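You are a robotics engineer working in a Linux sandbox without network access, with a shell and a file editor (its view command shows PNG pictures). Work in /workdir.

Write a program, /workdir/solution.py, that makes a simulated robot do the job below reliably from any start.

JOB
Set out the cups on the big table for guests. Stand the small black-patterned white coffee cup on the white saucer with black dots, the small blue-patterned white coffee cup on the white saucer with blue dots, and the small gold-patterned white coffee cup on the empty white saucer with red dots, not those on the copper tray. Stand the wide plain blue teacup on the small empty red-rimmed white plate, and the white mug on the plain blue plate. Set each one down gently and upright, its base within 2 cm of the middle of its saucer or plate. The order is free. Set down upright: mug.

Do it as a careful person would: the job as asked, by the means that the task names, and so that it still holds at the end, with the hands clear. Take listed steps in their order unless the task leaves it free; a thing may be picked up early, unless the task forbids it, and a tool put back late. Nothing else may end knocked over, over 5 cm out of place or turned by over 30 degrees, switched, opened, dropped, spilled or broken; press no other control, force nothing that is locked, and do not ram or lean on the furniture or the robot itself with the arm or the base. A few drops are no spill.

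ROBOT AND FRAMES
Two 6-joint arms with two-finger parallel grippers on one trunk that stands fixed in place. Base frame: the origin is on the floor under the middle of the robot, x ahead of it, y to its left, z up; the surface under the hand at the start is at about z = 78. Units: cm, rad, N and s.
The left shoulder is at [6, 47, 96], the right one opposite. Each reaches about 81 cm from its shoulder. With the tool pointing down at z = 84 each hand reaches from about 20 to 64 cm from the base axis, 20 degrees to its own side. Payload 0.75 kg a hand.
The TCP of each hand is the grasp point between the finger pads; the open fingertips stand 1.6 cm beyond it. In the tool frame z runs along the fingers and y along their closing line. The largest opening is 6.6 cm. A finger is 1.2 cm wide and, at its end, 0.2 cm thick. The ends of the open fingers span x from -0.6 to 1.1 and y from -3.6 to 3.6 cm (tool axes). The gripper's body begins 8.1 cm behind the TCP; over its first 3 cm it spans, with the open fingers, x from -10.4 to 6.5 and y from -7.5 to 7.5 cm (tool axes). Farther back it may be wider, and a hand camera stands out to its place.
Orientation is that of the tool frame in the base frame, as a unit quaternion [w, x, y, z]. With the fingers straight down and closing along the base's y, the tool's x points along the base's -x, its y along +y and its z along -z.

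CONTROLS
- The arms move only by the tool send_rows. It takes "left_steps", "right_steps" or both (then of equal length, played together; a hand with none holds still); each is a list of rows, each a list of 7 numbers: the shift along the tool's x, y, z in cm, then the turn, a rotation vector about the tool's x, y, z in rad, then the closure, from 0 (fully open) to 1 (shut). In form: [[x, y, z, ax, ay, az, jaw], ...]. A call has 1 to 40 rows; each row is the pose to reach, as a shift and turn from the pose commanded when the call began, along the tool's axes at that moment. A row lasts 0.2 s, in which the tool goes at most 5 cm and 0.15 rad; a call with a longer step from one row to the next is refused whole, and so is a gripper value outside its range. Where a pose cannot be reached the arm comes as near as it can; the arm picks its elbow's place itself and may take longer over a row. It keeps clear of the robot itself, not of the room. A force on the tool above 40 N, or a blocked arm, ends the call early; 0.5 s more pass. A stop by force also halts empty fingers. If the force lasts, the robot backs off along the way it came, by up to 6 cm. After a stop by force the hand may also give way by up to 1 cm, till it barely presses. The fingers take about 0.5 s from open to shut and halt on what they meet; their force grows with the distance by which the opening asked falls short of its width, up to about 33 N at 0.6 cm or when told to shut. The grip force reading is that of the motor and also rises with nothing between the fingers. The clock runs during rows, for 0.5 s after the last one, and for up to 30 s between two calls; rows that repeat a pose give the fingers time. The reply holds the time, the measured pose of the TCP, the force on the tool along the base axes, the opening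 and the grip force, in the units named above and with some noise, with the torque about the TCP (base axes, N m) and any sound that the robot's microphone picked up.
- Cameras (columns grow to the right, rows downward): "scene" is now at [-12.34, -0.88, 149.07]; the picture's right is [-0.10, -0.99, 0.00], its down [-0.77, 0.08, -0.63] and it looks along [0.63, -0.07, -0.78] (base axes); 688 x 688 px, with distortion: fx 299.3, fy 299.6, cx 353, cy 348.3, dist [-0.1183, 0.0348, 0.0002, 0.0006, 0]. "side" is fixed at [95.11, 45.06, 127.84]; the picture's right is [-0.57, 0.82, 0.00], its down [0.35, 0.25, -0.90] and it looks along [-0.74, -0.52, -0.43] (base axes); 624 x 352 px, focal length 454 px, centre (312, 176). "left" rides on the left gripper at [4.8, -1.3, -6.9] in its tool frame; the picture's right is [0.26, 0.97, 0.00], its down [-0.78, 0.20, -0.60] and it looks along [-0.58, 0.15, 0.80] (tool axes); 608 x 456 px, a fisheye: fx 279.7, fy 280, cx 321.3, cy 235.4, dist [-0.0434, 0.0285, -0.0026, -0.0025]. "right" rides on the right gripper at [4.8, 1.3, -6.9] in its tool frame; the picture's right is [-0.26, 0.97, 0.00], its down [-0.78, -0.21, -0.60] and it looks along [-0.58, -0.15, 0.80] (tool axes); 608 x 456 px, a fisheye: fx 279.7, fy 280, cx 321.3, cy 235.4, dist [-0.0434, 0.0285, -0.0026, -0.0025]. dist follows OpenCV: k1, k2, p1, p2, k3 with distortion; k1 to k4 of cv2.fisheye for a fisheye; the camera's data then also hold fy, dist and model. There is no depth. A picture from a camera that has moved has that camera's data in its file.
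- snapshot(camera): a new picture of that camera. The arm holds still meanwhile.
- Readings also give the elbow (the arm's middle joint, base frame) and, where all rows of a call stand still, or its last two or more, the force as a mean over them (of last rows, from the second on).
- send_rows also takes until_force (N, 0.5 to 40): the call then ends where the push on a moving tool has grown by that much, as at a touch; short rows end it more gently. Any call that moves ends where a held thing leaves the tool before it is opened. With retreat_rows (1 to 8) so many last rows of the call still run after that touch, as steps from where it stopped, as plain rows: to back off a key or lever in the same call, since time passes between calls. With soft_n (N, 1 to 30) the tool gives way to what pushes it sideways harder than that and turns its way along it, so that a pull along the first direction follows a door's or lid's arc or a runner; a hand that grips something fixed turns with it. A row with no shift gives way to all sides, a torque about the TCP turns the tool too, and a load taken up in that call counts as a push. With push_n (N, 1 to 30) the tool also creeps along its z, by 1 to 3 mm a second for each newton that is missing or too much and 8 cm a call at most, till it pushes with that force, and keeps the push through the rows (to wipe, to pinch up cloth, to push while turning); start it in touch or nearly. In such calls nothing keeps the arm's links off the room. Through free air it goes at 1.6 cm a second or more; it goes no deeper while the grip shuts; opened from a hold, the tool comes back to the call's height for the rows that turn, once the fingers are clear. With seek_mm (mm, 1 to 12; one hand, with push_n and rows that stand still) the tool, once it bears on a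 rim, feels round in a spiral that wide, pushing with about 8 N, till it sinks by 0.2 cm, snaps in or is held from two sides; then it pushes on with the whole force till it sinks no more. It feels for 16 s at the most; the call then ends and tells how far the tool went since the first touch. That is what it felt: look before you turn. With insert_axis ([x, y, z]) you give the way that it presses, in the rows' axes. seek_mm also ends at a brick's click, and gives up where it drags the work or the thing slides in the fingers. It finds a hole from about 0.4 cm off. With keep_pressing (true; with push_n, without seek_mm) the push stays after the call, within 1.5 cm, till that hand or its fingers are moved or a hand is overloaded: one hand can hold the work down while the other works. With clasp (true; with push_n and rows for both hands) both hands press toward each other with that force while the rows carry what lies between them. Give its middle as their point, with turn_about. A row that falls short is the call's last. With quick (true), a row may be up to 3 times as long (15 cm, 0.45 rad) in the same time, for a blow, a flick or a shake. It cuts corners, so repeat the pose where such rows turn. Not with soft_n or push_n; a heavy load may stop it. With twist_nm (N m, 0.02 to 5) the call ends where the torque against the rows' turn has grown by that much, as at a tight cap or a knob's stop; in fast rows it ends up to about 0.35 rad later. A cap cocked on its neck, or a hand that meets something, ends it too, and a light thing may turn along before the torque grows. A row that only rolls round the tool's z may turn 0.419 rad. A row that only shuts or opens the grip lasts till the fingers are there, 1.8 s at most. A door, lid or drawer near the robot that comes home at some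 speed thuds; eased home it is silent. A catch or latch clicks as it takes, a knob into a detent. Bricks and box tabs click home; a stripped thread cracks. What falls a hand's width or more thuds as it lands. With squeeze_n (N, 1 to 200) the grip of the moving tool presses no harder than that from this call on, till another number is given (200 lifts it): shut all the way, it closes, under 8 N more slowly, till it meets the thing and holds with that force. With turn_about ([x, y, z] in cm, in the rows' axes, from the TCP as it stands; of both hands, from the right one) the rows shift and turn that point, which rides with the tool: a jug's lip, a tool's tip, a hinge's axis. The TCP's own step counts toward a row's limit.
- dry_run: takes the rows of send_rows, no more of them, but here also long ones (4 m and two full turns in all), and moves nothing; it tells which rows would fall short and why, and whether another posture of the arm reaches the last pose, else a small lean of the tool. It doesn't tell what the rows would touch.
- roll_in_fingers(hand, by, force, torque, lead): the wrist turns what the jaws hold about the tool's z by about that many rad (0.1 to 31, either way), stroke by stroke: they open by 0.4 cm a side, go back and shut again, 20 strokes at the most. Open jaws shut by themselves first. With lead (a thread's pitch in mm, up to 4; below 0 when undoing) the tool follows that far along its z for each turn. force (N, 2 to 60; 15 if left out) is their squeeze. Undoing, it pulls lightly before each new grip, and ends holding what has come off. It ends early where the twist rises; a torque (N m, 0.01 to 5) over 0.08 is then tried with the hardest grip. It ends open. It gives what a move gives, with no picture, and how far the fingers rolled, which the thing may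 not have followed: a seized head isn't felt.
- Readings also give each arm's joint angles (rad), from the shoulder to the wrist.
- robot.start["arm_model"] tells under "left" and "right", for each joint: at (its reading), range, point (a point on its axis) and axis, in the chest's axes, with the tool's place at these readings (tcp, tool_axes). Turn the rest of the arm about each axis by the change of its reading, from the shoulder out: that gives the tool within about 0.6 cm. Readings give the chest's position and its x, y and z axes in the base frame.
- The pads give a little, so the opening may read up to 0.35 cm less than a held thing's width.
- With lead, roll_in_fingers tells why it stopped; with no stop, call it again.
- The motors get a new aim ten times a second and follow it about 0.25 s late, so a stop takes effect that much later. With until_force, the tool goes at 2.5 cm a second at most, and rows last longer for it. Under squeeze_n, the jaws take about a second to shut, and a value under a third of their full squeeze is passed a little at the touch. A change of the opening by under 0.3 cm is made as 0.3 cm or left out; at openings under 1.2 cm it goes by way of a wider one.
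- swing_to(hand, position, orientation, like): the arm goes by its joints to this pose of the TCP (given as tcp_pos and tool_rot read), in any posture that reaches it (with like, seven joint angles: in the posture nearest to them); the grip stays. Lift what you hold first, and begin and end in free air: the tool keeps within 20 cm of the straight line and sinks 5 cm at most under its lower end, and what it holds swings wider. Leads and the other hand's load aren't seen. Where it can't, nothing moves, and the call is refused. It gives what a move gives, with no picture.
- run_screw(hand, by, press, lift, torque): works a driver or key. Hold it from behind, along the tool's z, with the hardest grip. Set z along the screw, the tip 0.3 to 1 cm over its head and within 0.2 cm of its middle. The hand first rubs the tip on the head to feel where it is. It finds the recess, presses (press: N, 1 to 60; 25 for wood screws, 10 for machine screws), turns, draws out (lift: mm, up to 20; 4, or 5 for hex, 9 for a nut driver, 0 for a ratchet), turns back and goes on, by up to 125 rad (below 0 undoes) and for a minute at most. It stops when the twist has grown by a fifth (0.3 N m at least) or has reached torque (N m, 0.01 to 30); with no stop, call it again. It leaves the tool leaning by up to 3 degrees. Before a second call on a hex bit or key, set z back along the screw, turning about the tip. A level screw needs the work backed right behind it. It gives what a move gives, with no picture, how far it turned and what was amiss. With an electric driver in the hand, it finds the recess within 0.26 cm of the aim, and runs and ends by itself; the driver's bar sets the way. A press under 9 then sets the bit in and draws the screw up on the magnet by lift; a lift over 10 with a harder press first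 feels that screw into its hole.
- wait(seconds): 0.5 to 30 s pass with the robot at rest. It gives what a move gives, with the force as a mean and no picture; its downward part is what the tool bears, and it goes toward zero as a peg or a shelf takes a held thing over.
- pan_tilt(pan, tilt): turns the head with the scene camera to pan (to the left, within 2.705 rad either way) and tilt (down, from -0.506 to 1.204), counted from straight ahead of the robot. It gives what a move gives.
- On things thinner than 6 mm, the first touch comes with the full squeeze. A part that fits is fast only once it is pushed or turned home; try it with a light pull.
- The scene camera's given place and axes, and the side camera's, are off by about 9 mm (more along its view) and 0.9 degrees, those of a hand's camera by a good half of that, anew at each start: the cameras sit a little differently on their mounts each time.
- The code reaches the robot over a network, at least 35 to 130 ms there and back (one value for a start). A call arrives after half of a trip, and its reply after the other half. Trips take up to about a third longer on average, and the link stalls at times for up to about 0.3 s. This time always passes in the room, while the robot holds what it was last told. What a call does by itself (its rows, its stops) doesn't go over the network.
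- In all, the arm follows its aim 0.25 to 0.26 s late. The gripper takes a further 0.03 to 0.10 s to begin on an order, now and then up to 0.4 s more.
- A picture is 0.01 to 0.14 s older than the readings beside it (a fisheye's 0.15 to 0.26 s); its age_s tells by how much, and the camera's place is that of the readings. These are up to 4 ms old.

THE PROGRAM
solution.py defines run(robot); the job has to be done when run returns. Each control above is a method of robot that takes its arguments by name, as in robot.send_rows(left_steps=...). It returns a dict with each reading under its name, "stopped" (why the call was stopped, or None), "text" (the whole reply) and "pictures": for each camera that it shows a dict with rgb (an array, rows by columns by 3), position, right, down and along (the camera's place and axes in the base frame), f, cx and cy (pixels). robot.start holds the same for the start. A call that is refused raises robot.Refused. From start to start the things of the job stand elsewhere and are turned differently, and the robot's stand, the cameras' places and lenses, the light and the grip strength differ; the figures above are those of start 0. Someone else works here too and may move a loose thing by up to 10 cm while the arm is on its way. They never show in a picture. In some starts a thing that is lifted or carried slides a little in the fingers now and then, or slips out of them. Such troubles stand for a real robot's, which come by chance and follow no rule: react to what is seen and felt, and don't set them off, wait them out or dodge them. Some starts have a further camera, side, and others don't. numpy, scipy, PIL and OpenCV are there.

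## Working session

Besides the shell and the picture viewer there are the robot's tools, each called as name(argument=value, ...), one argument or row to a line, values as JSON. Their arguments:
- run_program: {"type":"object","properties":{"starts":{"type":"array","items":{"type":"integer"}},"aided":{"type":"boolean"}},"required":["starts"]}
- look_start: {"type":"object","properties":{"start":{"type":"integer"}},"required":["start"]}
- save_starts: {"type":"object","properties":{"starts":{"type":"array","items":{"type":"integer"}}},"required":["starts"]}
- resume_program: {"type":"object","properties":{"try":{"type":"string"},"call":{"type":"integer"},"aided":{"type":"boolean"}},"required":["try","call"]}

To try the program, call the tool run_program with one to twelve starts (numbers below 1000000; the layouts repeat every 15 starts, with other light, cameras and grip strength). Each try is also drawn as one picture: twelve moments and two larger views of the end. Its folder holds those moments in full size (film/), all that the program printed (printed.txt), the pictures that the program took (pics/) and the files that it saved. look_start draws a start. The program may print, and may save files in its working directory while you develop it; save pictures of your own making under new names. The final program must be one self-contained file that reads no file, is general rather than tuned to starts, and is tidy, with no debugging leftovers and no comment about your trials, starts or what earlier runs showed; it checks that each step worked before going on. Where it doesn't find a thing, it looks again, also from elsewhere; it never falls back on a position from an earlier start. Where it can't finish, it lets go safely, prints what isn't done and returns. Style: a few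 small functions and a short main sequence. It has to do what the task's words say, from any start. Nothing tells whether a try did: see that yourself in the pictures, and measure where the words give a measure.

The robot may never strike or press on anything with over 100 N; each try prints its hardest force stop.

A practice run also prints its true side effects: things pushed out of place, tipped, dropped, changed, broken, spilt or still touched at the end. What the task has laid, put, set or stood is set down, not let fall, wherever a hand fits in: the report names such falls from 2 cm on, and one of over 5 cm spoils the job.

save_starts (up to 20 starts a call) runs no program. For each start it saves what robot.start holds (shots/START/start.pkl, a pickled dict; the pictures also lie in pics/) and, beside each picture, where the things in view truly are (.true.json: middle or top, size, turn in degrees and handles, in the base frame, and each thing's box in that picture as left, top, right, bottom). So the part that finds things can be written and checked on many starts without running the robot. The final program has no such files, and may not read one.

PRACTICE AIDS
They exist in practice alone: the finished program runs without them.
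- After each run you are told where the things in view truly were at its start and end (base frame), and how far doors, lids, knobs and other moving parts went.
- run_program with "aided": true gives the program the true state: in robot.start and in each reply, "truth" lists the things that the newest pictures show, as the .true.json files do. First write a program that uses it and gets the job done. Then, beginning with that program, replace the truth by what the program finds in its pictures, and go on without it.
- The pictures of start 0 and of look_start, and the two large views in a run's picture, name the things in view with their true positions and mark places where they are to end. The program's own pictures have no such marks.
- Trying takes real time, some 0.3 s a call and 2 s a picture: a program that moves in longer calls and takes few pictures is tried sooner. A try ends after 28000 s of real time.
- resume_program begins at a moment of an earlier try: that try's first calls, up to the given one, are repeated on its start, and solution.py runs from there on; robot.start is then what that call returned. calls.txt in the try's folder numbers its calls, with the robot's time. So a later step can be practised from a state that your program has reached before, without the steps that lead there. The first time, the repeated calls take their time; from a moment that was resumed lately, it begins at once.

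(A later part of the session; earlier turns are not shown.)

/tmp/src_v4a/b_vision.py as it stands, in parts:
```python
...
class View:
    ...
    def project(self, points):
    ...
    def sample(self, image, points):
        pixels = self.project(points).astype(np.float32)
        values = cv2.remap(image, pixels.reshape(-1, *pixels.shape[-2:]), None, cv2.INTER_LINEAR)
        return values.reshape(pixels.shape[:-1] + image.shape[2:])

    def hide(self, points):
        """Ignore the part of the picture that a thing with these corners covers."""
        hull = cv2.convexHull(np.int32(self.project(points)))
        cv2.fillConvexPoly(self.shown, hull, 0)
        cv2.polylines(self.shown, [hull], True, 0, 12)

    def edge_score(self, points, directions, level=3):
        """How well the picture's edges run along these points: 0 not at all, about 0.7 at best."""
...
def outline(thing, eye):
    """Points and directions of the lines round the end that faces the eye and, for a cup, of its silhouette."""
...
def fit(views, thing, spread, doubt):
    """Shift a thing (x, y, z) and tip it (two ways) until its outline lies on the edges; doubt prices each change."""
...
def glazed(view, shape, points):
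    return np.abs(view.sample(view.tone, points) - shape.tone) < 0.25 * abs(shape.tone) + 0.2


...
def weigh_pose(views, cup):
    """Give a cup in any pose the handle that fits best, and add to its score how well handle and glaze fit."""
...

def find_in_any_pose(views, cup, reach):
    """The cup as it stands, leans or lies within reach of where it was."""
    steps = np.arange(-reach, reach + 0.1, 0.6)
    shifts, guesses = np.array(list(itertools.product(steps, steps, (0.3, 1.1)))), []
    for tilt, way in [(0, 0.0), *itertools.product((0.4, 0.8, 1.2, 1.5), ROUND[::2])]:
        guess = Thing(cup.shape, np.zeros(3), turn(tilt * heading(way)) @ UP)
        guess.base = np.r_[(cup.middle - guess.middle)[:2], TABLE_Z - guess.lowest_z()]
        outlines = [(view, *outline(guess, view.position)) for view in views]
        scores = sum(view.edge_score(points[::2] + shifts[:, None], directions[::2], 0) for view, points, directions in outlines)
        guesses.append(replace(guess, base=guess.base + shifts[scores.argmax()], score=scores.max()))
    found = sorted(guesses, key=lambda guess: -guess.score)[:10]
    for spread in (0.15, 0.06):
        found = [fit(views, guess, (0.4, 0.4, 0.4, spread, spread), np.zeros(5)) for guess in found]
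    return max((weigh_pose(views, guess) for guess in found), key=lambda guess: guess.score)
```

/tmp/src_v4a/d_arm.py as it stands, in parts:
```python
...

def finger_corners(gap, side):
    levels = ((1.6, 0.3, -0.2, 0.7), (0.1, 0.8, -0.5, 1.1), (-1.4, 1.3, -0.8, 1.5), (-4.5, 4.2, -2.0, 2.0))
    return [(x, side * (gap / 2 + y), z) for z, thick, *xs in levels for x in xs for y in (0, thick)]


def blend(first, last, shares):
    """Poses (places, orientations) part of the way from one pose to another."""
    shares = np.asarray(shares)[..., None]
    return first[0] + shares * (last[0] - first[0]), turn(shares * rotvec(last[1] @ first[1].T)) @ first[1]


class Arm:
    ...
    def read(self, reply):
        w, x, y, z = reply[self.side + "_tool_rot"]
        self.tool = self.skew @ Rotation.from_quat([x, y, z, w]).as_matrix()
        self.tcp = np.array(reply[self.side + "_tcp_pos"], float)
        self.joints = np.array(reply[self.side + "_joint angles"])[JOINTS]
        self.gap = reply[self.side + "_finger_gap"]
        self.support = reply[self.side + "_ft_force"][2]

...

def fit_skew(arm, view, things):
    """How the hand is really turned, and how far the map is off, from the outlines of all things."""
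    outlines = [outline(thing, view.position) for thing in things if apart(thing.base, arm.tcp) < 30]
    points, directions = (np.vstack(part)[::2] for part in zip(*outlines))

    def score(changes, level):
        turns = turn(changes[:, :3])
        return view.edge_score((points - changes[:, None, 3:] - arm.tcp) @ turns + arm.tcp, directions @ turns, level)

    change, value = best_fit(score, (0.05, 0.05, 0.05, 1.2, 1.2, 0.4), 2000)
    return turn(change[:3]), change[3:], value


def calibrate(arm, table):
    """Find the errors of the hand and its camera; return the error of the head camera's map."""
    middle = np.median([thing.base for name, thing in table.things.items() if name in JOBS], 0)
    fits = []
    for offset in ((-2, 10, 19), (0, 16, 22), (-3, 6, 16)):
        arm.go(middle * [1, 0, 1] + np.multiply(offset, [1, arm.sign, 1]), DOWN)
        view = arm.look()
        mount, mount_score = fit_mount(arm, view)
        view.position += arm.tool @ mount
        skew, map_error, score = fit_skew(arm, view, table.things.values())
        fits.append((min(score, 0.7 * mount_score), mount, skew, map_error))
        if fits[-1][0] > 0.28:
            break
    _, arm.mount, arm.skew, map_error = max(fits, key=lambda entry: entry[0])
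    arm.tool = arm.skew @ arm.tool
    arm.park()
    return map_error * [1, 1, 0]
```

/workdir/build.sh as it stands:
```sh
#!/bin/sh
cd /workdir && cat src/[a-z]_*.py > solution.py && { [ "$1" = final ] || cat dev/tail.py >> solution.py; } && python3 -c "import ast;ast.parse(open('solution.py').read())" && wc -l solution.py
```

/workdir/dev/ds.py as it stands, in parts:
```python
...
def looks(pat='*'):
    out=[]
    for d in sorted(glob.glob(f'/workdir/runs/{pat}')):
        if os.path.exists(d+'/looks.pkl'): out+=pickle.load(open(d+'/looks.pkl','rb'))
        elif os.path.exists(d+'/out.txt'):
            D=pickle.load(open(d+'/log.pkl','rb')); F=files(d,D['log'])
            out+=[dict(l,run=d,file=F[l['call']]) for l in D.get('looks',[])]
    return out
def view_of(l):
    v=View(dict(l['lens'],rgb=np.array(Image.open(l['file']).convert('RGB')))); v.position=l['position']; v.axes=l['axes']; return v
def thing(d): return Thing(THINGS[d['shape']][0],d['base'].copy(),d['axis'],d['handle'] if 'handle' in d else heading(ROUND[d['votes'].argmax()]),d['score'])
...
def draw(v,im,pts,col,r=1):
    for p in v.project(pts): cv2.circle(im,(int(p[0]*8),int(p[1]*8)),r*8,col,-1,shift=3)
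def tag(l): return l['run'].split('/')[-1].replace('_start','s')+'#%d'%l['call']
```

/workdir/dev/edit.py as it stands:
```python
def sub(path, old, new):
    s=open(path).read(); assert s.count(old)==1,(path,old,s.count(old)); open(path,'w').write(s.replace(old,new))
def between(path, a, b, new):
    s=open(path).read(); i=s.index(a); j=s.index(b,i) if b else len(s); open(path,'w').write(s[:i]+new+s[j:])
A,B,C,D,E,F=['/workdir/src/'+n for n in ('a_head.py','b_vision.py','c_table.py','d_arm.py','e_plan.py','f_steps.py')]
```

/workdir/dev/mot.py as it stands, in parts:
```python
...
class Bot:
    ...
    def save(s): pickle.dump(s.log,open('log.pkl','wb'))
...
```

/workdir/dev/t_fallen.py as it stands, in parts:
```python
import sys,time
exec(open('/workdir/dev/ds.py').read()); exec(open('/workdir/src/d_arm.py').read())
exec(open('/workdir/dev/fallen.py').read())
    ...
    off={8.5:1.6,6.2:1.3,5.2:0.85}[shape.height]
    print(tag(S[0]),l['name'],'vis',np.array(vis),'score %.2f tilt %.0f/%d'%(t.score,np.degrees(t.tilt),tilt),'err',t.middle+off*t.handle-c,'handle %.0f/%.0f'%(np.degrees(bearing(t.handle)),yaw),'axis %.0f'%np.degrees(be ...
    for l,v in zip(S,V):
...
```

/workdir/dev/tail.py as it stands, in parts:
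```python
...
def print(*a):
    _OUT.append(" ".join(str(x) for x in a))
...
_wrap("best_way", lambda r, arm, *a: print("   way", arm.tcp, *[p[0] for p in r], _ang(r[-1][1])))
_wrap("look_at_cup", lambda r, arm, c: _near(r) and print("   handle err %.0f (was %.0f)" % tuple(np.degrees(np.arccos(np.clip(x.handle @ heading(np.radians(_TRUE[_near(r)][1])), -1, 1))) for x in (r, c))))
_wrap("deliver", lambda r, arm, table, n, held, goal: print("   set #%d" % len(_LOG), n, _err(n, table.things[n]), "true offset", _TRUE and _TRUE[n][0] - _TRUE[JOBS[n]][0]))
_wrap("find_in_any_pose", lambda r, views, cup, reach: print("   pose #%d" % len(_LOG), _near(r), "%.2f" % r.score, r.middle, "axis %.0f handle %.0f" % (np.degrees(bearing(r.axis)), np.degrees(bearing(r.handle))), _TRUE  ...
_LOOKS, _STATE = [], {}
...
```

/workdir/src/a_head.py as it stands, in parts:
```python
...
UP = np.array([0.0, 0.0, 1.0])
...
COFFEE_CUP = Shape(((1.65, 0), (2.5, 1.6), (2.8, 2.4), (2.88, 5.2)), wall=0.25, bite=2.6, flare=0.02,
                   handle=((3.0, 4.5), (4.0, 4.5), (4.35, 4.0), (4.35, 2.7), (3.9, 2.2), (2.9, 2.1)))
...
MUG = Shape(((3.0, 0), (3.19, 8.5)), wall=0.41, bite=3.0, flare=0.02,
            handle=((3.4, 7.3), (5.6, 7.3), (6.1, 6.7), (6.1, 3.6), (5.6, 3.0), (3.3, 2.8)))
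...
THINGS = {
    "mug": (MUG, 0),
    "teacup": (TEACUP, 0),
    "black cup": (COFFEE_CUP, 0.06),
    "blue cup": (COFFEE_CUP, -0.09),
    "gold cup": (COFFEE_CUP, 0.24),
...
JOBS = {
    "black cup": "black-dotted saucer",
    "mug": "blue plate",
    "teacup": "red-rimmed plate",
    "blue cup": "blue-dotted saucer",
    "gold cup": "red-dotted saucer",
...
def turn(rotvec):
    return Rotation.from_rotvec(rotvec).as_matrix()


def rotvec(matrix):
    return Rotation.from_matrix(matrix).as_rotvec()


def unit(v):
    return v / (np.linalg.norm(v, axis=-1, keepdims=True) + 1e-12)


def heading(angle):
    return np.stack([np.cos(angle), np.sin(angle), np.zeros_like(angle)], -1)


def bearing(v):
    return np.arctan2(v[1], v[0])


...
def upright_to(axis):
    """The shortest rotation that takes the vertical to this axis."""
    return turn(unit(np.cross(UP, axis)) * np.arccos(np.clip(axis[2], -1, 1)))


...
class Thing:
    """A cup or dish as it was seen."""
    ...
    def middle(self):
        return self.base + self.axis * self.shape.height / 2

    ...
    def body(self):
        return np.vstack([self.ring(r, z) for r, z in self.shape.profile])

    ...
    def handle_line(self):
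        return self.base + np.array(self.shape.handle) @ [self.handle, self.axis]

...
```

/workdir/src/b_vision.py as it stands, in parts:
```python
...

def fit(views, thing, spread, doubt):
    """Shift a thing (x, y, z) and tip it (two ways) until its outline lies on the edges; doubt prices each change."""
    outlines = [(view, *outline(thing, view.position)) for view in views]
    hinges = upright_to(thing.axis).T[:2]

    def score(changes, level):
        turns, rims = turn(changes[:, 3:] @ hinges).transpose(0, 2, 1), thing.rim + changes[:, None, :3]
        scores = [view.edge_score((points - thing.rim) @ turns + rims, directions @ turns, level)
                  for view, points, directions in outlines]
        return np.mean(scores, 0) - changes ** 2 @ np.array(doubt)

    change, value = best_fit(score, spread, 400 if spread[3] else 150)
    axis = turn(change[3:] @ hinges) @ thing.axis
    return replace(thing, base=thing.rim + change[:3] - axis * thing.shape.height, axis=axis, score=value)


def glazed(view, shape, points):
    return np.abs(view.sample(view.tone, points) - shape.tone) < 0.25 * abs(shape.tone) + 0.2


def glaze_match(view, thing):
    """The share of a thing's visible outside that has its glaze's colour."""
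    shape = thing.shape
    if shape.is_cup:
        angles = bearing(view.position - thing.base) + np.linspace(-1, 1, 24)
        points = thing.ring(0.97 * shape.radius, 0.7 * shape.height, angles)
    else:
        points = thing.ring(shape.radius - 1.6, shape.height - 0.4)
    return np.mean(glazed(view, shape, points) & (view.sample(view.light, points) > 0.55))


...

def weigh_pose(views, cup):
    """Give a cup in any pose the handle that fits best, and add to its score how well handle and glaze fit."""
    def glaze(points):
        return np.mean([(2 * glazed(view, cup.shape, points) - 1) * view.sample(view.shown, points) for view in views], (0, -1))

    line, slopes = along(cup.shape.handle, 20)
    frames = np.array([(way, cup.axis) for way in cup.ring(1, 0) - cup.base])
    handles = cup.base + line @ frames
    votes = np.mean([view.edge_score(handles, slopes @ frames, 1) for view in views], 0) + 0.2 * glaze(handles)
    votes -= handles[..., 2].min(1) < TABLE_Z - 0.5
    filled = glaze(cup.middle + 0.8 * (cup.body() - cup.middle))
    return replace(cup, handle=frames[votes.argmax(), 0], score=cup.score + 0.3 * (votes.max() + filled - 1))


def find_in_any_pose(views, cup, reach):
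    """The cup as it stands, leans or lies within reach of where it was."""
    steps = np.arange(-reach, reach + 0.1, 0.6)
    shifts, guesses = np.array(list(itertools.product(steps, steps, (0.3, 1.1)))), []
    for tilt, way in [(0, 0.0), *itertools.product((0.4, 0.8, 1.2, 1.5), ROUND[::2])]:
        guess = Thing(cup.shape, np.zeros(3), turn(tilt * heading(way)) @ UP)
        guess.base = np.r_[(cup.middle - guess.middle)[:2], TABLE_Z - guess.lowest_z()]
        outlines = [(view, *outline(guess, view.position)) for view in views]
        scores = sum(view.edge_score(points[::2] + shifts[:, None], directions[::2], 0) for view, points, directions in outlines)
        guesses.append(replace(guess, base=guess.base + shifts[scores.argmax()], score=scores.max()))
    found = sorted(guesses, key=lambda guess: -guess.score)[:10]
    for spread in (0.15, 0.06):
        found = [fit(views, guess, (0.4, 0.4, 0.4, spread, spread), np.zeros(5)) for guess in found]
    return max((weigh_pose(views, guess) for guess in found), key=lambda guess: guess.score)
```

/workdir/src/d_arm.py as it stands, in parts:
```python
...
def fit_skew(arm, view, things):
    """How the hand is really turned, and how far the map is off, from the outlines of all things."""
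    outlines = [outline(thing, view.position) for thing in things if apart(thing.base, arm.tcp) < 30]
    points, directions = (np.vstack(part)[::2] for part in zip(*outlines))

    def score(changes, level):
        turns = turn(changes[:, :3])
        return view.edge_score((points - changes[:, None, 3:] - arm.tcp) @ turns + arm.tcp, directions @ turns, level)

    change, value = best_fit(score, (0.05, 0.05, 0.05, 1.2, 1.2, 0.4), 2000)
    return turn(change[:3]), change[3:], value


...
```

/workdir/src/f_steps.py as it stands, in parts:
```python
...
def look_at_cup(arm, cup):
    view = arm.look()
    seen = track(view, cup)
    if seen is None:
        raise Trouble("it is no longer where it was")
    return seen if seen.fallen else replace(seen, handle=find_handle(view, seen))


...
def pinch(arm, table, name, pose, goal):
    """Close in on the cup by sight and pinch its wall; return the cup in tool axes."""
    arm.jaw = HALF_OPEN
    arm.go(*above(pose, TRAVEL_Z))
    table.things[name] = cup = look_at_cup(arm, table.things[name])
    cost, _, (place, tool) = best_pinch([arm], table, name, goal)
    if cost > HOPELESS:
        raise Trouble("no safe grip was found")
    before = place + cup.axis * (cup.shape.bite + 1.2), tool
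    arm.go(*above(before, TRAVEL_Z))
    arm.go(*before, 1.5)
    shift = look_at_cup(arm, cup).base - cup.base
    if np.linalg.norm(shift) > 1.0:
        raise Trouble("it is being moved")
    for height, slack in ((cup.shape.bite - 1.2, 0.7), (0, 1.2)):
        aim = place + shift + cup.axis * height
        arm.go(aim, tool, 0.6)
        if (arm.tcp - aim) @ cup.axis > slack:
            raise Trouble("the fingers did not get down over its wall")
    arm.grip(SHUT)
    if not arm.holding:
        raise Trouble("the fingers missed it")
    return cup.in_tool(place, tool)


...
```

View /tmp/v.png

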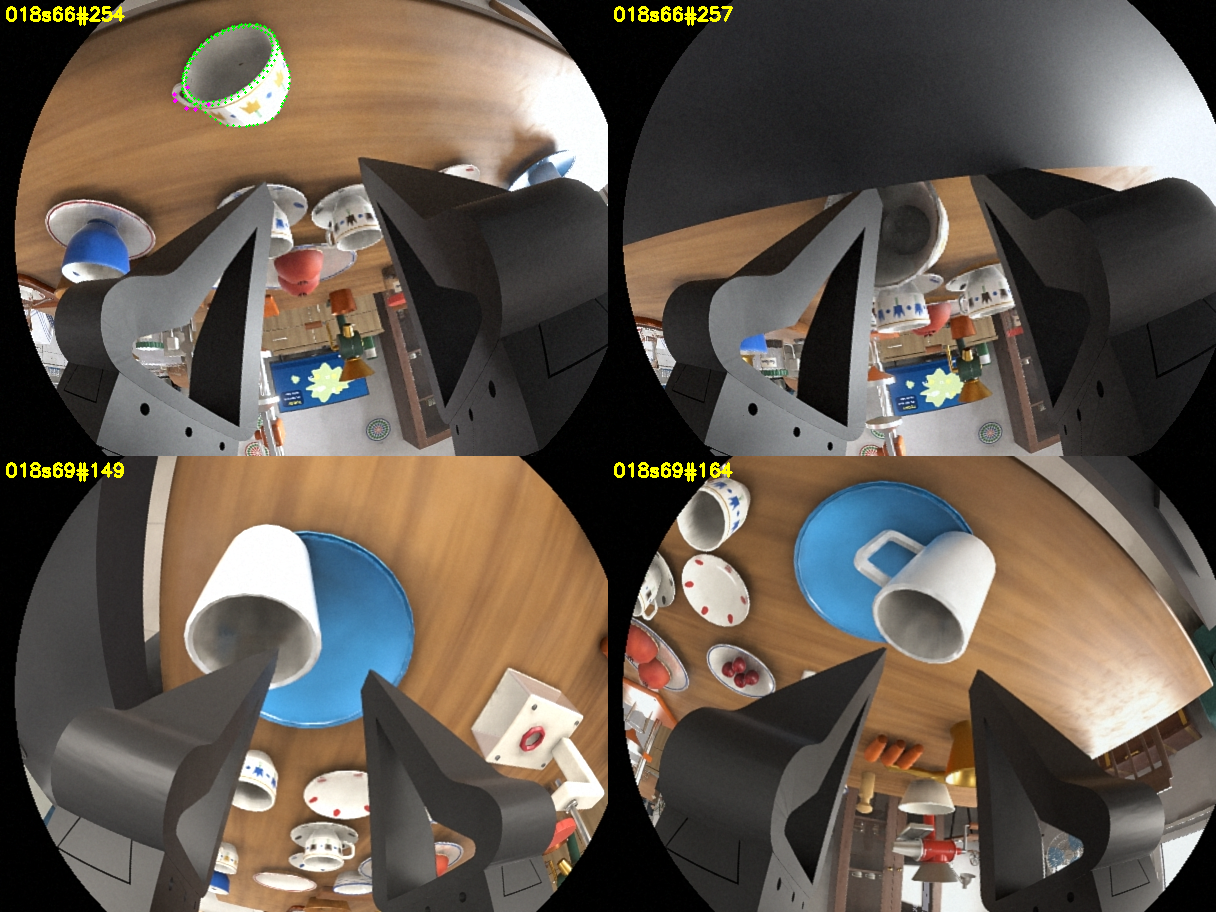

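```bash
cd /workdir; cat dev/ds.py | head -40; cat > /tmp/m.py <<'E'
exec(open('/workdir/dev/ds.py').read())
L=[l for l in looks('018_start69') if 159<=l['call']<=164]
views=[view_of(l) for l in L]; print([l['call'] for l in L], L[0]['truth']['mug'])
cup=Thing(MUG,np.array([31.4,33.5,78.]))
r=find_in_any_pose(views,cup,2.4); print(r.score,r.middle,np.degrees(np.arccos(r.axis[2])),np.degrees(bearing(r.axis)))
for way in range(0,360,45):
    g=Thing(MUG,np.zeros(3),turn(0.35*heading(np.radians(way)))@UP); g.base=np.array([30.9,34.4,83.3])-g.middle
    for sp in (0.15,0.06): g=fit(views,g,(0.4,0.4,0.4,sp,sp),np.zeros(5))
    print(way,'%.2f'%g.score,'%.2f'%weigh_pose(views,g).score,g.middle,np.degrees(np.arccos(g.axis[2])).round(),np.degrees(bearing(g.axis)).round())
ims=[]
for l,v in zip(L,views):
    im=np.array(Image.open(l['file']).convert('RGB')); draw(v,im,outline(r,v.position)[0],(0,255,0)); ims.append(im)
Image.fromarray(np.hstack(ims)).save('/tmp/v.png')
E
OMP_NUM_THREADS=1 python3 /tmp/m.py
```

```text
import pickle,glob,numpy as np
from PIL import Image
exec(open('/workdir/src/a_head.py').read()+open('/workdir/src/b_vision.py').read())
np.set_printoptions(precision=2,suppress=True,linewidth=200)
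import os
def files(d,L):
    fs=sorted(f for f in glob.glob(d+'/pics/*.png') if not os.path.basename(f).startswith('000'))
    return dict(zip([i for i,(k,_,_) in enumerate(L,1) if k=='snapshot'],fs))
def looks(pat='*'):
    out=[]
    for d in sorted(glob.glob(f'/workdir/runs/{pat}')):
        if os.path.exists(d+'/looks.pkl'): out+=pickle.load(open(d+'/looks.pkl','rb'))
        elif os.path.exists(d+'/out.txt'):
            D=pickle.load(open(d+'/log.pkl','rb')); F=files(d,D['log'])
            out+=[dict(l,run=d,file=F[l['call']]) for l in D.get('looks',[])]
    return out
def view_of(l):
    v=View(dict(l['lens'],rgb=np.array(Image.open(l['file']).convert('RGB')))); v.position=l['position']; v.axes=l['axes']; return v
def thing(d): return Thing(THINGS[d['shape']][0],d['base'].copy(),d['axis'],d['handle'] if 'handle' in d else heading(ROUND[d['votes'].argmax()]),d['score'])
def to_base(l,t): return replace(t,base=l['tcp']+l['tool']@t.base,axis=l['tool']@t.axis)
def draw(v,im,pts,col,r=1):
    for p in v.project(pts): cv2.circle(im,(int(p[0]*8),int(p[1]*8)),r*8,col,-1,shift=3)
def tag(l): return l['run'].split('/')[-1].replace('_start','s')+'#%d'%l['call']
[160, 162, 164] (array([30.92, 34.38, 79.05]), -98.0, 20)
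0.34323410807770405 [30.7  34.14 82.98] 19.61230927469234 -45.368525696324774
0 0.23 0.31 [31.11 33.86 82.74] 11.0 -45.0
45 0.24 0.34 [30.7  34.14 82.98] 20.0 -45.0
90 0.23 0.31 [31.11 33.86 82.74] 11.0 -46.0
135 0.23 0.31 [31.12 33.86 82.74] 11.0 -45.0
180 0.17 0.15 [31.61 32.01 84.02] 43.0 105.0
225 0.17 0.11 [31.35 32.54 84.23] 33.0 157.0
270 0.21 0.22 [30.21 33.82 84.3 ] 12.0 -106.0
315 0.21 0.19 [30.42 33.72 84.36] 15.0 -144.0
```

View /tmp/v.png

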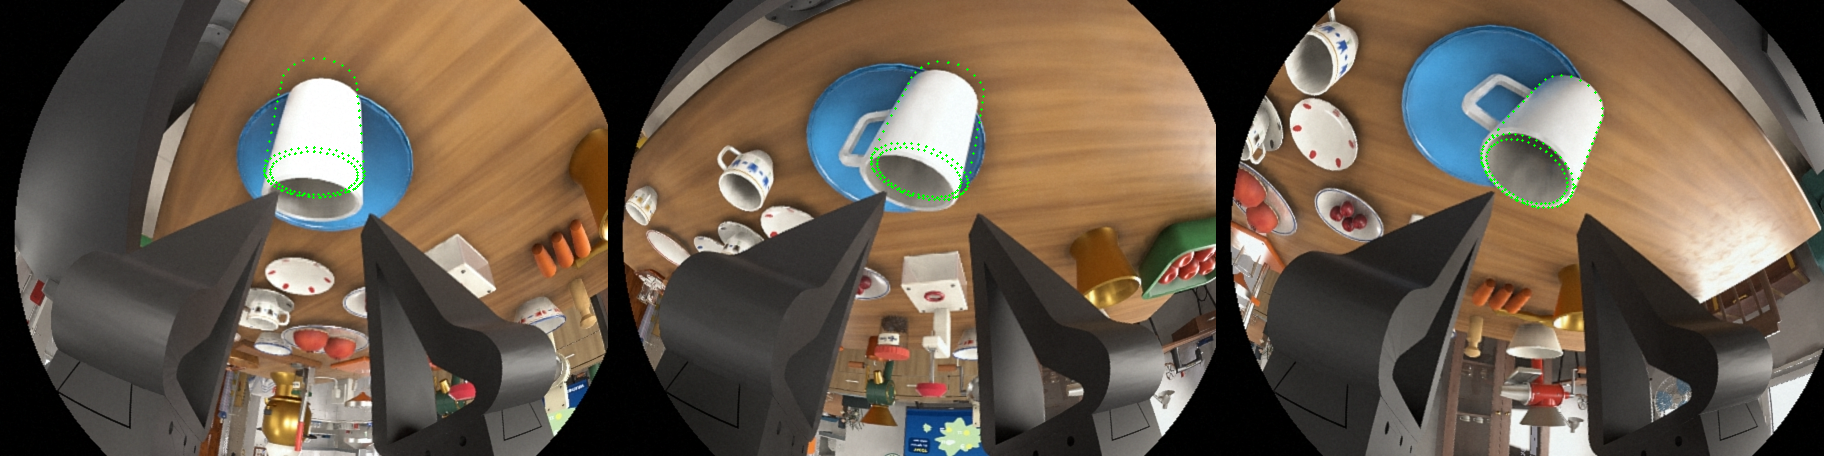

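```bash
cd /workdir; cat > /tmp/m.py <<'E'
exec(open('/workdir/dev/ds.py').read())
s=open('/workdir/src/d_arm.py').read(); exec(s[s.index('def fit_skew'):s.index('def calibrate')])
import sys,time
for run in sys.argv[1:]:
    L=[l for l in looks(run) if 'track' not in l and 'held' not in l and l['call']>14 and abs(np.degrees(np.arccos(-l['tool'][2,2]))-17)<4]
    for l in L[:9]:
        v=view_of(l)
        things=[Thing(THINGS[n][0],np.r_[c[:2],c[2]]) for n,(c,y,t) in l['truth'].items() if t<3 and n!=l['name']]
        class arm: tcp=l['tcp']
        t0=time.time(); R,d,sc=fit_skew(arm,v,things)
        print(tag(l),l['side'][0],'yaw %4.0f'%np.degrees(np.arctan2(-l['tool'][1,0],-l['tool'][0,0])),l['tcp'],'skew',np.degrees(rotvec(R)).round(1),'tool',np.degrees(rotvec(R)@l['tool']).round(1),d,'%.2f %.1fs'%(sc,time.time()-t0))
E
export OMP_NUM_THREADS=1; python3 /tmp/m.py 018_start69 018_start65 > /tmp/o1 & python3 /tmp/m.py 016_start51 018_start66; wait; cat /tmp/o1; grep -h "^skew" runs/018_start69/out.txt runs/018_start65/out.txt runs/016_start51/out.txt runs/018_start66/out.txt
```

```text
016s51#101 l yaw  -58 [26.91 43.27 95.26] skew [ 0.4 -2.9 -0.7] tool [-2.4 -1.2  1.5] [ 1.36 -0.46  0.5 ] 0.42 0.8s
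016s51#103 l yaw  -18 [25.04 40.92 95.83] skew [-1.  -3.   0.2] tool [-0.  -3.2 -0.2] [-0.4  -0.8  -0.16] 0.53 0.7s
016s51#105 l yaw   22 [25.42 37.77 95.3 ] skew [-0.1 -0.7 -1.6] tool [ 0.8 -0.7  1.5] [-0.32  0.17 -0.41] 0.46 0.7s
016s51#107 l yaw  -58 [35.23 36.48 95.6 ] skew [-0.4 -3.1  1. ] tool [-2.6 -2.  -0.2] [ 0.24 -0.18  0.12] 0.54 0.9s
016s51#109 l yaw  -18 [33.23 34.29 95.41] skew [-1.5 -0.2 -0.3] tool [ 1.4 -0.7 -0.1] [0.59 0.15 0.29] 0.50 0.8s
016s51#111 l yaw   22 [33.71 31.15 95.34] skew [-1.8  3.3  0.1] tool [ 0.4  3.7 -0.2] [0.51 0.22 0.7 ] 0.52 0.8s
016s51#185 l yaw -100 [26.48 18.09 95.27] skew [ 0.4 -1.4  0.5] tool [-1.4  0.7 -0.1] [ 0.23 -0.44  0.58] 0.40 2.2s
016s51#187 l yaw  -60 [23.39 17.12 95.58] skew [-0.2 -1.  -0.4] tool [-0.6 -0.6  0.6] [-0.11  0.63 -0.07] 0.29 2.0s
016s51#189 l yaw  -20 [21.48 15.03 95.43] skew [ 0.6 -0.1 -0.2] tool [-0.5  0.1  0.3] [-0.66  0.49 -0.25] 0.30 2.1s
018s66#43 l yaw -105 [27.55  7.8  95.21] skew [-0.3 -1.3 -0.5] tool [-1.2  0.   0.8] [ 0.14 -0.21  0.39] 0.54 2.4s
018s66#45 l yaw  -65 [24.56  7.37 95.3 ] skew [-0.1 -1.  -1.3] tool [-0.4 -0.5  1.5] [0.06 0.27 0.04] 0.55 1.9s
018s66#47 l yaw  -25 [22.45  5.17 95.7 ] skew [ 0.9 -0.7 -0.5] tool [-0.9 -0.3  0.8] [-0.55  0.1  -0.26] 0.43 2.0s
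018s66#49 l yaw -105 [27.32  7.56 95.42] skew [-0.9 -1.5 -0.7] tool [-1.4 -0.4  1.1] [ 0.12 -0.07  0.21] 0.54 2.5s
018s66#51 l yaw  -65 [24.34  7.52 95.29] skew [-0.3 -1.1 -1.4] tool [-0.5 -0.8  1.6] [ 0.08  0.28 -0.06] 0.54 2.0s
018s66#53 l yaw  -24 [22.11  5.25 95.76] skew [ 1.2 -0.7 -0.5] tool [-1.2 -0.1  0.9] [-0.63 -0.   -0.23] 0.41 1.9s
018s66#241 r yaw   22 [ 20.97 -13.04  94.92] skew [ 1.1 -0.4  0.3] tool [-0.9 -0.8 -0.1] [-0.17 -0.2  -0.42] 0.39 2.0s
018s66#243 r yaw   63 [ 22.7  -15.25  95.5 ] skew [1.5 1.3 0. ] tool [-1.8 -0.7  0.5] [ 0.44 -0.41 -0.33] 0.22 2.0s
018s66#245 r yaw  102 [ 25.73 -15.47  95.37] skew [1.2 2.8 0. ] tool [-2.4 -1.7  0.7] [ 0.59 -0.65 -0.22] 0.43 2.0s
018s69#56 r yaw   16 [33.64 -2.04 94.04] skew [ 0.1 -0.9  0.1] tool [ 0.1 -0.9 -0.1] [-0.16 -0.1  -0.19] 0.42 1.9s
018s69#58 r yaw   56 [35.46 -4.2  95.22] skew [0.9 0.4 0.4] tool [-1.  -0.6 -0.2] [-0.22 -0.64 -0.49] 0.46 1.9s
018s69#60 r yaw   96 [38.35 -4.85 95.97] skew [-0.4  2.7 -1.2] tool [-2.2  0.1  1.9] [ 0.22 -0.29 -0.26] 0.25 1.8s
018s69#62 r yaw    9 [37.7   0.43 95.45] skew [ 0.8  1.6 -0.5] tool [-0.9  1.4  0.8] [ 0.57 -0.48  0.01] 0.45 1.7s
018s69#64 r yaw   49 [39.15 -2.23 94.91] skew [1.1 0.3 0.3] tool [-1.  -0.6 -0.1] [-0.23 -0.63 -0.42] 0.47 1.8s
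018s69#66 r yaw   89 [41.99 -3.22 96.09] skew [1.7 2.5 0.7] tool [-2.7 -1.7  0.1] [ 0.25 -0.91 -0.94] 0.30 1.8s
018s69#154 l yaw  -66 [29.99 38.07 95.41] skew [ 2.4  1.3 -1.1] tool [0.5 2.7 0.9] [ 0.28 -0.31 -0.86] 0.26 0.8s
018s69#156 l yaw  -27 [27.63 35.94 95.59] skew [ 1.9  1.9 -2.1] tool [-0.1  2.6  2.2] [ 0.99  0.3  -0.29] 0.50 0.8s
018s69#158 l yaw   13 [27.33 33.11 95.35] skew [ 1.1  0.  -2.6] tool [-0.2 -0.2  2.8] [1.   0.16 0.09] 0.41 0.8s
018s65#50 l yaw  -98 [33.19  8.87 94.53] skew [-1.2 -2.   0.9] tool [-2.3 -0.9 -0.2] [-0.36  0.21 -0.2 ] 0.42 1.8s
018s65#52 l yaw  -58 [30.37  8.08 95.37] skew [-1.2 -1.4  0.8] tool [-0.8 -1.7 -0.6] [-0.24  0.24 -0.22] 0.38 1.8s
018s65#54 l yaw  -18 [28.34  5.67 95.65] skew [-0.2 -1.4  0.4] tool [-0.3 -1.4 -0.4] [-0.38  0.21 -0.35] 0.48 1.8s
018s65#56 l yaw -100 [35.68  4.81 95.42] skew [-1.8 -1.1  0.3] tool [-1.4 -1.6  0.1] [ 0.2  -0.06 -0.18] 0.27 2.3s
018s65#58 l yaw  -60 [32.59  4.12 95.17] skew [-1.3 -2.4  0.9] tool [-1.6 -2.3 -0.5] [-0.53  0.3  -0.38] 0.37 2.1s
018s65#60 l yaw  -19 [30.65  1.9  95.77] skew [-0.3 -1.1  0.5] tool [-0.2 -1.1 -0.5] [-0.36  0.22 -0.19] 0.48 1.8s
018s65#136 l yaw  -49 [27.44 46.6  95.3 ] skew [ 2.9  1.4 -2.1] tool [-0.2  3.2  2.2] [0.72 0.72 2.27] 0.49 0.2s
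018s65#138 l yaw   -9 [26.07 43.98 95.6 ] skew [-0.1 -0.  -2.1] tool [ 0.7 -0.1  2. ] [ 1.63  0.3  -0.66] 0.42 0.2s
018s65#140 l yaw   31 [26.82 41.1  95.36] skew [ 2.2  0.8 10.5] tool [-5.3 -0.3 -9.3] [-0.4  -3.53 -0.05] 0.52 0.9s
skew left [ 1.86 -3.02 -4.25] [-0.05 -0.07  0.29] 0.51
skew right [-1.28 -0.87 -1.39] [-0.25 -0.5   0.02] 0.47
skew left [ 0.89 -0.26 -3.36] [ 0.95 -2.37 -0.02] 0.45
skew right [-0.97 -2.5  -0.66] [ 0.86 -1.96 -0.03] 0.48
skew left [-2.55  3.35  1.39] [0.04 1.76 0.67] 0.43
skew right [-0.48 -2.14 -0.62] [0.71 1.63 0.43] 0.48
skew left [-2.62  3.22  1.83] [ 0.84 -0.69  0.59] 0.39
skew right [-0.75 -2.65  0.84] [ 1.63 -0.79  0.25] 0.40
```

```bash
cd /workdir; cat > dev/t_pose.py <<'E'
exec(open('/workdir/dev/ds.py').read())
s=open('/workdir/src/d_arm.py').read(); exec(s[s.index('def finger_corners'):s.index('def blend')])
import sys,time,re
if len(sys.argv)>2: exec(open(sys.argv[2]).read())
part=int(sys.argv[1]); cases=[]
for run in ['016_start51','016_start52','016_start53','018_start65','018_start66','018_start67','018_start69']:
    L={l['call']:l for l in looks(run)}; last=None; seen=set()
    poses=[(int(m[1]),m[2],float(m[3]),np.array(m[4].split(),float)) for m in re.finditer(r'pose #(\d+) (\w+ ?\w*) ([\d.]+) \[(.*?)\]',open(f'/workdir/runs/{run}/out.txt').read())]
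    for (c0,_,_,m0),(c,n,sc,m) in zip(poses[::2],poses[1::2]):
        ls=[L[c-4],L[c-2],L[c]]; T=ls[0]['truth'][n]; key=(n,*T[0].round(0),T[2])
        if key in seen or T[0][2]<70: continue
        seen.add(key); cases.append((run,c,n,sc,m0,ls,T))
for run,c,n,sc,m0,ls,T in cases[part::2]:
    views=[view_of(l) for l in ls]
    for l,v in zip(ls,views):
        for side in (-1,1): v.hide(l['tcp']+np.array(finger_corners(l['gap'],side))@l['tool'].T)
        for o,(p,y,t) in l['truth'].items():
            if o in JOBS and o!=n and t<5: v.hide(Thing(THINGS[o][0],p).body())
    shape=THINGS[n][0]; t0=time.time()
    r=find_in_any_pose(views,Thing(shape,m0-UP*shape.height/2),2.4)
    mid=T[0]+UP*shape.height/2; est=r.middle+r.handle*(T[2]>=30)*{8.5:1.6,6.2:1.3,5.2:.85}[shape.height]
    print(run[1:3],run[-2:],c,n[:4],'was %.2f now %.2f'%(sc,r.score),'tilt %.0f/%d'%(np.degrees(np.arccos(r.axis[2])),T[2]),'axis %.0f'%np.degrees(bearing(r.axis)),'handle err %.0f'%abs((np.degrees(bearing(r.handle))-T[1]+180)%360-180),'err %.1f'%np.linalg.norm(est-mid),'%.0fs'%(time.time()-t0))
E
cat > /tmp/alt.py <<'E'
def agree(views, cup, spread):
    fits = [fit([view], cup, (0.4, 0.4, 0.4, spread, spread), (0.02, 0.02, 0.02, 1, 1)) for view in views]
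    base, axis, score = (np.mean([getattr(f,k) for f in fits],0) for k in ('base','axis','score'))
    return replace(cup, base=base, axis=unit(axis), score=score)
_src=open('/workdir/src/b_vision.py').read(); _src=_src[_src.index('def find_in_any_pose'):]
exec(_src.replace('fit(views, guess, (0.4, 0.4, 0.4, spread, spread), np.zeros(5))','agree(views, guess, spread)'))
E
export OMP_NUM_THREADS=1 OPENBLAS_NUM_THREADS=1; (python3 dev/t_pose.py 0 > /tmp/o0 & python3 dev/t_pose.py 1 > /tmp/o1; wait; sort /tmp/o0 /tmp/o1 > /tmp/oa;  python3 dev/t_pose.py 0 /tmp/alt.py > /tmp/o0 & python3 dev/t_pose.py 1 /tmp/alt.py > /tmp/o1; wait; sort /tmp/o0 /tmp/o1 | cut -d' ' -f7- > /tmp/ob); paste /tmp/oa /tmp/ob
```

```text
16 51 195 blue was 0.35 now 0.35 tilt 86/87 axis 32 handle err 2 err 0.9 7s	now 0.60 tilt 86/87 axis 30 handle err 177 err 1.8 7s
16 51 234 blue was 0.38 now 0.38 tilt 88/87 axis 33 handle err 1 err 1.0 7s	now 0.61 tilt 87/87 axis 33 handle err 178 err 1.9 7s
16 51 295 blue was 0.38 now 0.38 tilt 87/87 axis 35 handle err 167 err 2.4 7s	now 0.60 tilt 87/87 axis 34 handle err 178 err 1.9 7s
16 51 331 blue was 0.38 now 0.38 tilt 76/71 axis 23 handle err 109 err 2.3 7s	now 0.63 tilt 71/71 axis 26 handle err 2 err 0.3 7s
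16 51 426 gold was 0.43 now 0.43 tilt 81/87 axis -113 handle err 2 err 0.5 8s	now 0.60 tilt 87/87 axis -115 handle err 0 err 0.4 8s
16 52 60 blac was 0.68 now 0.68 tilt 86/87 axis -118 handle err 1 err 0.5 7s	now 0.69 tilt 86/87 axis -118 handle err 1 err 0.6 7s
16 53 104 mug was 0.32 now 0.32 tilt 41/41 axis 173 handle err 2 err 1.4 7s	now 0.52 tilt 41/41 axis -179 handle err 4 err 1.0 7s
16 53 166 mug was 0.32 now 0.31 tilt 39/40 axis -179 handle err 4 err 1.1 7s	now 0.52 tilt 40/40 axis -179 handle err 4 err 1.0 7s
16 53 197 mug was 0.36 now 0.36 tilt 33/33 axis 155 handle err 29 err 1.1 8s	now 0.57 tilt 34/33 axis 179 handle err 7 err 1.1 8s
16 53 231 mug was 0.41 now 0.41 tilt 32/28 axis 147 handle err 31 err 0.7 7s	now 0.62 tilt 29/28 axis -179 handle err 0 err 0.9 7s
16 53 257 mug was 0.41 now 0.41 tilt 31/27 axis 147 handle err 31 err 0.7 8s	now 0.65 tilt 29/27 axis -178 handle err 0 err 0.9 8s
16 53 295 mug was 0.41 now 0.41 tilt 32/26 axis 144 handle err 31 err 0.5 8s	now 0.63 tilt 27/26 axis -178 handle err 0 err 0.8 8s
18 65 146 mug was 0.54 now 0.54 tilt 1/0 axis 73 handle err 2 err 0.2 8s	now 0.65 tilt 0/0 axis 149 handle err 6 err 0.2 8s
18 65 240 blue was 0.55 now 0.55 tilt 82/87 axis 134 handle err 2 err 0.5 7s	now 0.68 tilt 83/87 axis 135 handle err 1 err 0.5 7s
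18 65 345 gold was 0.66 now 0.66 tilt 68/71 axis 66 handle err 3 err 0.2 7s	now 0.76 tilt 69/71 axis 65 handle err 2 err 0.3 7s
18 65 392 gold was 0.49 now 0.49 tilt 85/87 axis 136 handle err 0 err 1.0 7s	now 0.62 tilt 86/87 axis 136 handle err 0 err 0.6 7s
18 65 60 blac was 0.63 now 0.63 tilt 75/71 axis -20 handle err 3 err 0.5 7s	now 0.75 tilt 72/71 axis -20 handle err 2 err 0.4 7s
18 66 251 gold was 0.54 now 0.54 tilt 71/71 axis -160 handle err 3 err 0.4 8s	now 0.72 tilt 72/71 axis -160 handle err 3 err 0.4 8s
18 66 53 blac was 0.38 now 0.38 tilt 3/0 axis 133 handle err 3 err 0.5 8s	now 0.61 tilt 1/0 axis -43 handle err 3 err 0.4 8s
18 67 272 gold was 0.58 now 0.58 tilt 72/71 axis -171 handle err 4 err 0.5 7s	now 0.60 tilt 72/71 axis -171 handle err 3 err 0.5 7s
18 67 60 blac was 0.67 now 0.67 tilt 72/71 axis 61 handle err 1 err 0.5 7s	now 0.70 tilt 70/71 axis 61 handle err 2 err 0.6 7s
18 69 164 mug was 0.27 now 0.27 tilt 6/20 axis -71 handle err 7 err 1.0 7s	now 0.67 tilt 17/20 axis -55 handle err 1 err 0.9 7s
18 69 66 blac was 0.55 now 0.55 tilt 65/60 axis 74 handle err 11 err 0.6 7s	now 0.72 tilt 60/60 axis 77 handle err 6 err 0.7 7s
```

```bash
cd /workdir; cat > /tmp/e.py <<'E'
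exec(open('/workdir/dev/edit.py').read())
between(B,'''def fit(views''','''    change, value = best_fit''','''def fit(view, thing, spread, doubt):
    """Shift a thing (x, y, z) and tip it (two ways) until its outline lies on the edges; doubt prices each change."""
    points, directions = outline(thing, view.position)
    hinges = upright_to(thing.axis).T[:2]

    def score(changes, level):
        turns, rims = turn(changes[:, 3:] @ hinges).transpose(0, 2, 1), thing.rim + changes[:, None, :3]
        return view.edge_score((points - thing.rim) @ turns + rims, directions @ turns, level) - changes ** 2 @ np.array(doubt)

''')
for p in (B,C,F):
    s=open(p).read(); open(p,'w').write(s.replace('fit([view],','fit(view,'))
sub(B,'''def weigh_pose(views, cup):''','''def fit_to_all(views, cup, tipping):
    """The mean of the fits to several views, which never quite agree."""
    fits = [fit(view, cup, (0.4, 0.4, 0.4, tipping, tipping), (0.02, 0.02, 0.02, 1, 1)) for view in views]
    base, axis, score = (np.mean(part, 0) for part in zip(*((found.base, found.axis, found.score) for found in fits)))
    return replace(cup, base=base, axis=unit(axis), score=score)


def weigh_pose(views, cup):''')
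sub(B,'''    for spread in (0.15, 0.06):
        found = [fit(views, guess, (0.4, 0.4, 0.4, spread, spread), np.zeros(5)) for guess in found]
''','''    for tipping in (0.15, 0.06):
        found = [fit_to_all(views, guess, tipping) for guess in found]
''')
sub(B,'''    return np.abs(view.sample(view.tone, points) - shape.tone) < 0.25 * abs(shape.tone) + 0.2
''','''    lit = view.sample(view.light, points) > 0.55
    return lit & (np.abs(view.sample(view.tone, points) - shape.tone) < 0.25 * abs(shape.tone) + 0.2)
''')
sub(B,'''    return np.mean(glazed(view, shape, points) & (view.sample(view.light, points) > 0.55))''','''    return np.mean(glazed(view, shape, points))''')
sub(F,'''    shift = look_at_cup(arm, cup).base - cup.base
''','''    shift = np.zeros(3) if cup.fallen else look_at_cup(arm, cup).base - cup.base
''')
E
python3 /tmp/e.py; ./build.sh
cat >> dev/t_pose.py <<'E'
    for v in views: v.hide(r.body()); v.hide(r.handle_line())
    f=find_in_any_pose(views,Thing(shape,m0-UP*shape.height/2+[3,0,0]),9)
    print(run[1:3],run[-2:],c,'zfalse %.2f'%f.score,f.middle.round(),'tilt %.0f'%np.degrees(np.arccos(f.axis[2])))
E
export OMP_NUM_THREADS=1 OPENBLAS_NUM_THREADS=1; python3 dev/t_pose.py 0 > /tmp/o0 & python3 dev/t_pose.py 1 > /tmp/o1; wait; cat /tmp/o0 /tmp/o1 | paste - - | cut -c1-150
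```

```text
1062 solution.py
16 51 195 blue was 0.35 now 0.60 tilt 86/87 axis 30 handle err 177 err 1.8 8s	16 51 195 zfalse -0.05 [23. 12. 81.] tilt 82
16 51 295 blue was 0.38 now 0.60 tilt 87/87 axis 34 handle err 178 err 1.9 7s	16 51 295 zfalse -0.18 [22. 10. 82.] tilt 94
16 51 426 gold was 0.43 now 0.60 tilt 87/87 axis -115 handle err 0 err 0.4 7s	16 51 426 zfalse 0.27 [ 41. -13.  82.] tilt 66
16 53 104 mug was 0.32 now 0.50 tilt 41/41 axis -179 handle err 4 err 1.0 7s	16 53 104 zfalse 0.10 [28.  5. 82.] tilt 68
16 53 197 mug was 0.36 now 0.54 tilt 34/33 axis 179 handle err 7 err 1.1 7s	16 53 197 zfalse 0.11 [28.  5. 82.] tilt 80
16 53 257 mug was 0.41 now 0.60 tilt 29/27 axis -178 handle err 0 err 0.9 8s	16 53 257 zfalse 0.32 [22.  9. 84.] tilt 79
18 65 60 blac was 0.63 now 0.75 tilt 72/71 axis -20 handle err 2 err 0.4 8s	18 65 60 zfalse 0.45 [42. -4. 81.] tilt 59
18 65 240 blue was 0.55 now 0.68 tilt 83/87 axis 135 handle err 1 err 0.5 7s	18 65 240 zfalse 0.28 [40.  6. 83.] tilt 84
18 65 392 gold was 0.49 now 0.62 tilt 86/87 axis 136 handle err 0 err 0.6 7s	18 65 392 zfalse 0.28 [42. -7. 81.] tilt 66
18 66 251 gold was 0.54 now 0.71 tilt 72/71 axis -160 handle err 3 err 0.4 8s	18 66 251 zfalse 0.01 [ 23. -10.  81.] tilt 93
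18 67 272 gold was 0.58 now 0.60 tilt 72/71 axis -171 handle err 3 err 0.5 7s	18 67 272 zfalse 0.23 [ 20. -12.  81.] tilt 90
18 69 164 mug was 0.27 now 0.66 tilt 17/20 axis -55 handle err 1 err 0.9 7s	18 69 164 zfalse 0.20 [30. 31. 81.] tilt 97
16 51 234 blue was 0.38 now 0.61 tilt 87/87 axis 33 handle err 178 err 1.9 7s	16 51 234 zfalse -0.17 [22. 11. 82.] tilt 95
16 51 331 blue was 0.38 now 0.63 tilt 71/71 axis 26 handle err 2 err 0.3 7s	16 51 331 zfalse 0.02 [25. 14. 81.] tilt 84
16 52 60 blac was 0.68 now 0.69 tilt 86/87 axis -118 handle err 1 err 0.6 7s	16 52 60 zfalse 0.38 [46.  7. 81.] tilt 90
16 53 166 mug was 0.32 now 0.51 tilt 40/40 axis -179 handle err 4 err 1.0 7s	16 53 166 zfalse 0.09 [28.  5. 82.] tilt 70
16 53 231 mug was 0.41 now 0.58 tilt 29/28 axis -179 handle err 0 err 0.9 7s	16 53 231 zfalse 0.11 [27.  5. 82.] tilt 82
16 53 295 mug was 0.41 now 0.58 tilt 27/26 axis -178 handle err 0 err 0.8 8s	16 53 295 zfalse 0.07 [27.  5. 82.] tilt 69
18 65 146 mug was 0.54 now 0.60 tilt 0/0 axis 149 handle err 6 err 0.2 8s	18 65 146 zfalse -0.11 [37. 34. 83.] tilt 61
18 65 345 gold was 0.66 now 0.76 tilt 69/71 axis 65 handle err 2 err 0.3 7s	18 65 345 zfalse 0.45 [42. -4. 81.] tilt 61
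18 66 53 blac was 0.38 now 0.61 tilt 1/0 axis -43 handle err 3 err 0.4 8s	18 66 53 zfalse 0.32 [39. 12. 82.] tilt 37
18 67 60 blac was 0.67 now 0.70 tilt 70/71 axis 61 handle err 2 err 0.6 8s	18 67 60 zfalse 0.41 [47.  8. 81.] tilt 63
18 69 66 blac was 0.55 now 0.72 tilt 60/60 axis 77 handle err 6 err 0.7 8s	18 69 66 zfalse -0.02 [59. -8. 80.] tilt 56
```

```bash
cd /workdir; cat > /tmp/m.py <<'E'
exec(open('/workdir/dev/ds.py').read())
L=[l for l in looks('016_start51') if 190<=l['call']<=195]
views=[view_of(l) for l in L]
r=find_in_any_pose(views,Thing(COFFEE_CUP,np.array([25.9,13.6,78.])),2.4); print(r.handle)
ims=[]
for l,v in zip(L,views):
    im=np.array(Image.open(l['file']).convert('RGB')); draw(v,im,outline(r,v.position)[0],(0,255,0)); draw(v,im,r.handle_line(),(255,0,0),2);  draw(v,im,replace(r,handle=r.handle*[-1,-1,1]).handle_line(),(0,0,255),2); u=np.int32(v.project(r.middle[None])[0]); ims.append(cv2.resize(im[max(u[1]-90,0):max(u[1]-90,0)+180,u[0]-90:u[0]+90],None,fx=2.5,fy=2.5))
Image.fromarray(np.hstack(ims)).save('/tmp/v.png')
E
OMP_NUM_THREADS=1 python3 /tmp/m.py
```

```text
[-0.39  0.59  0.71]
```

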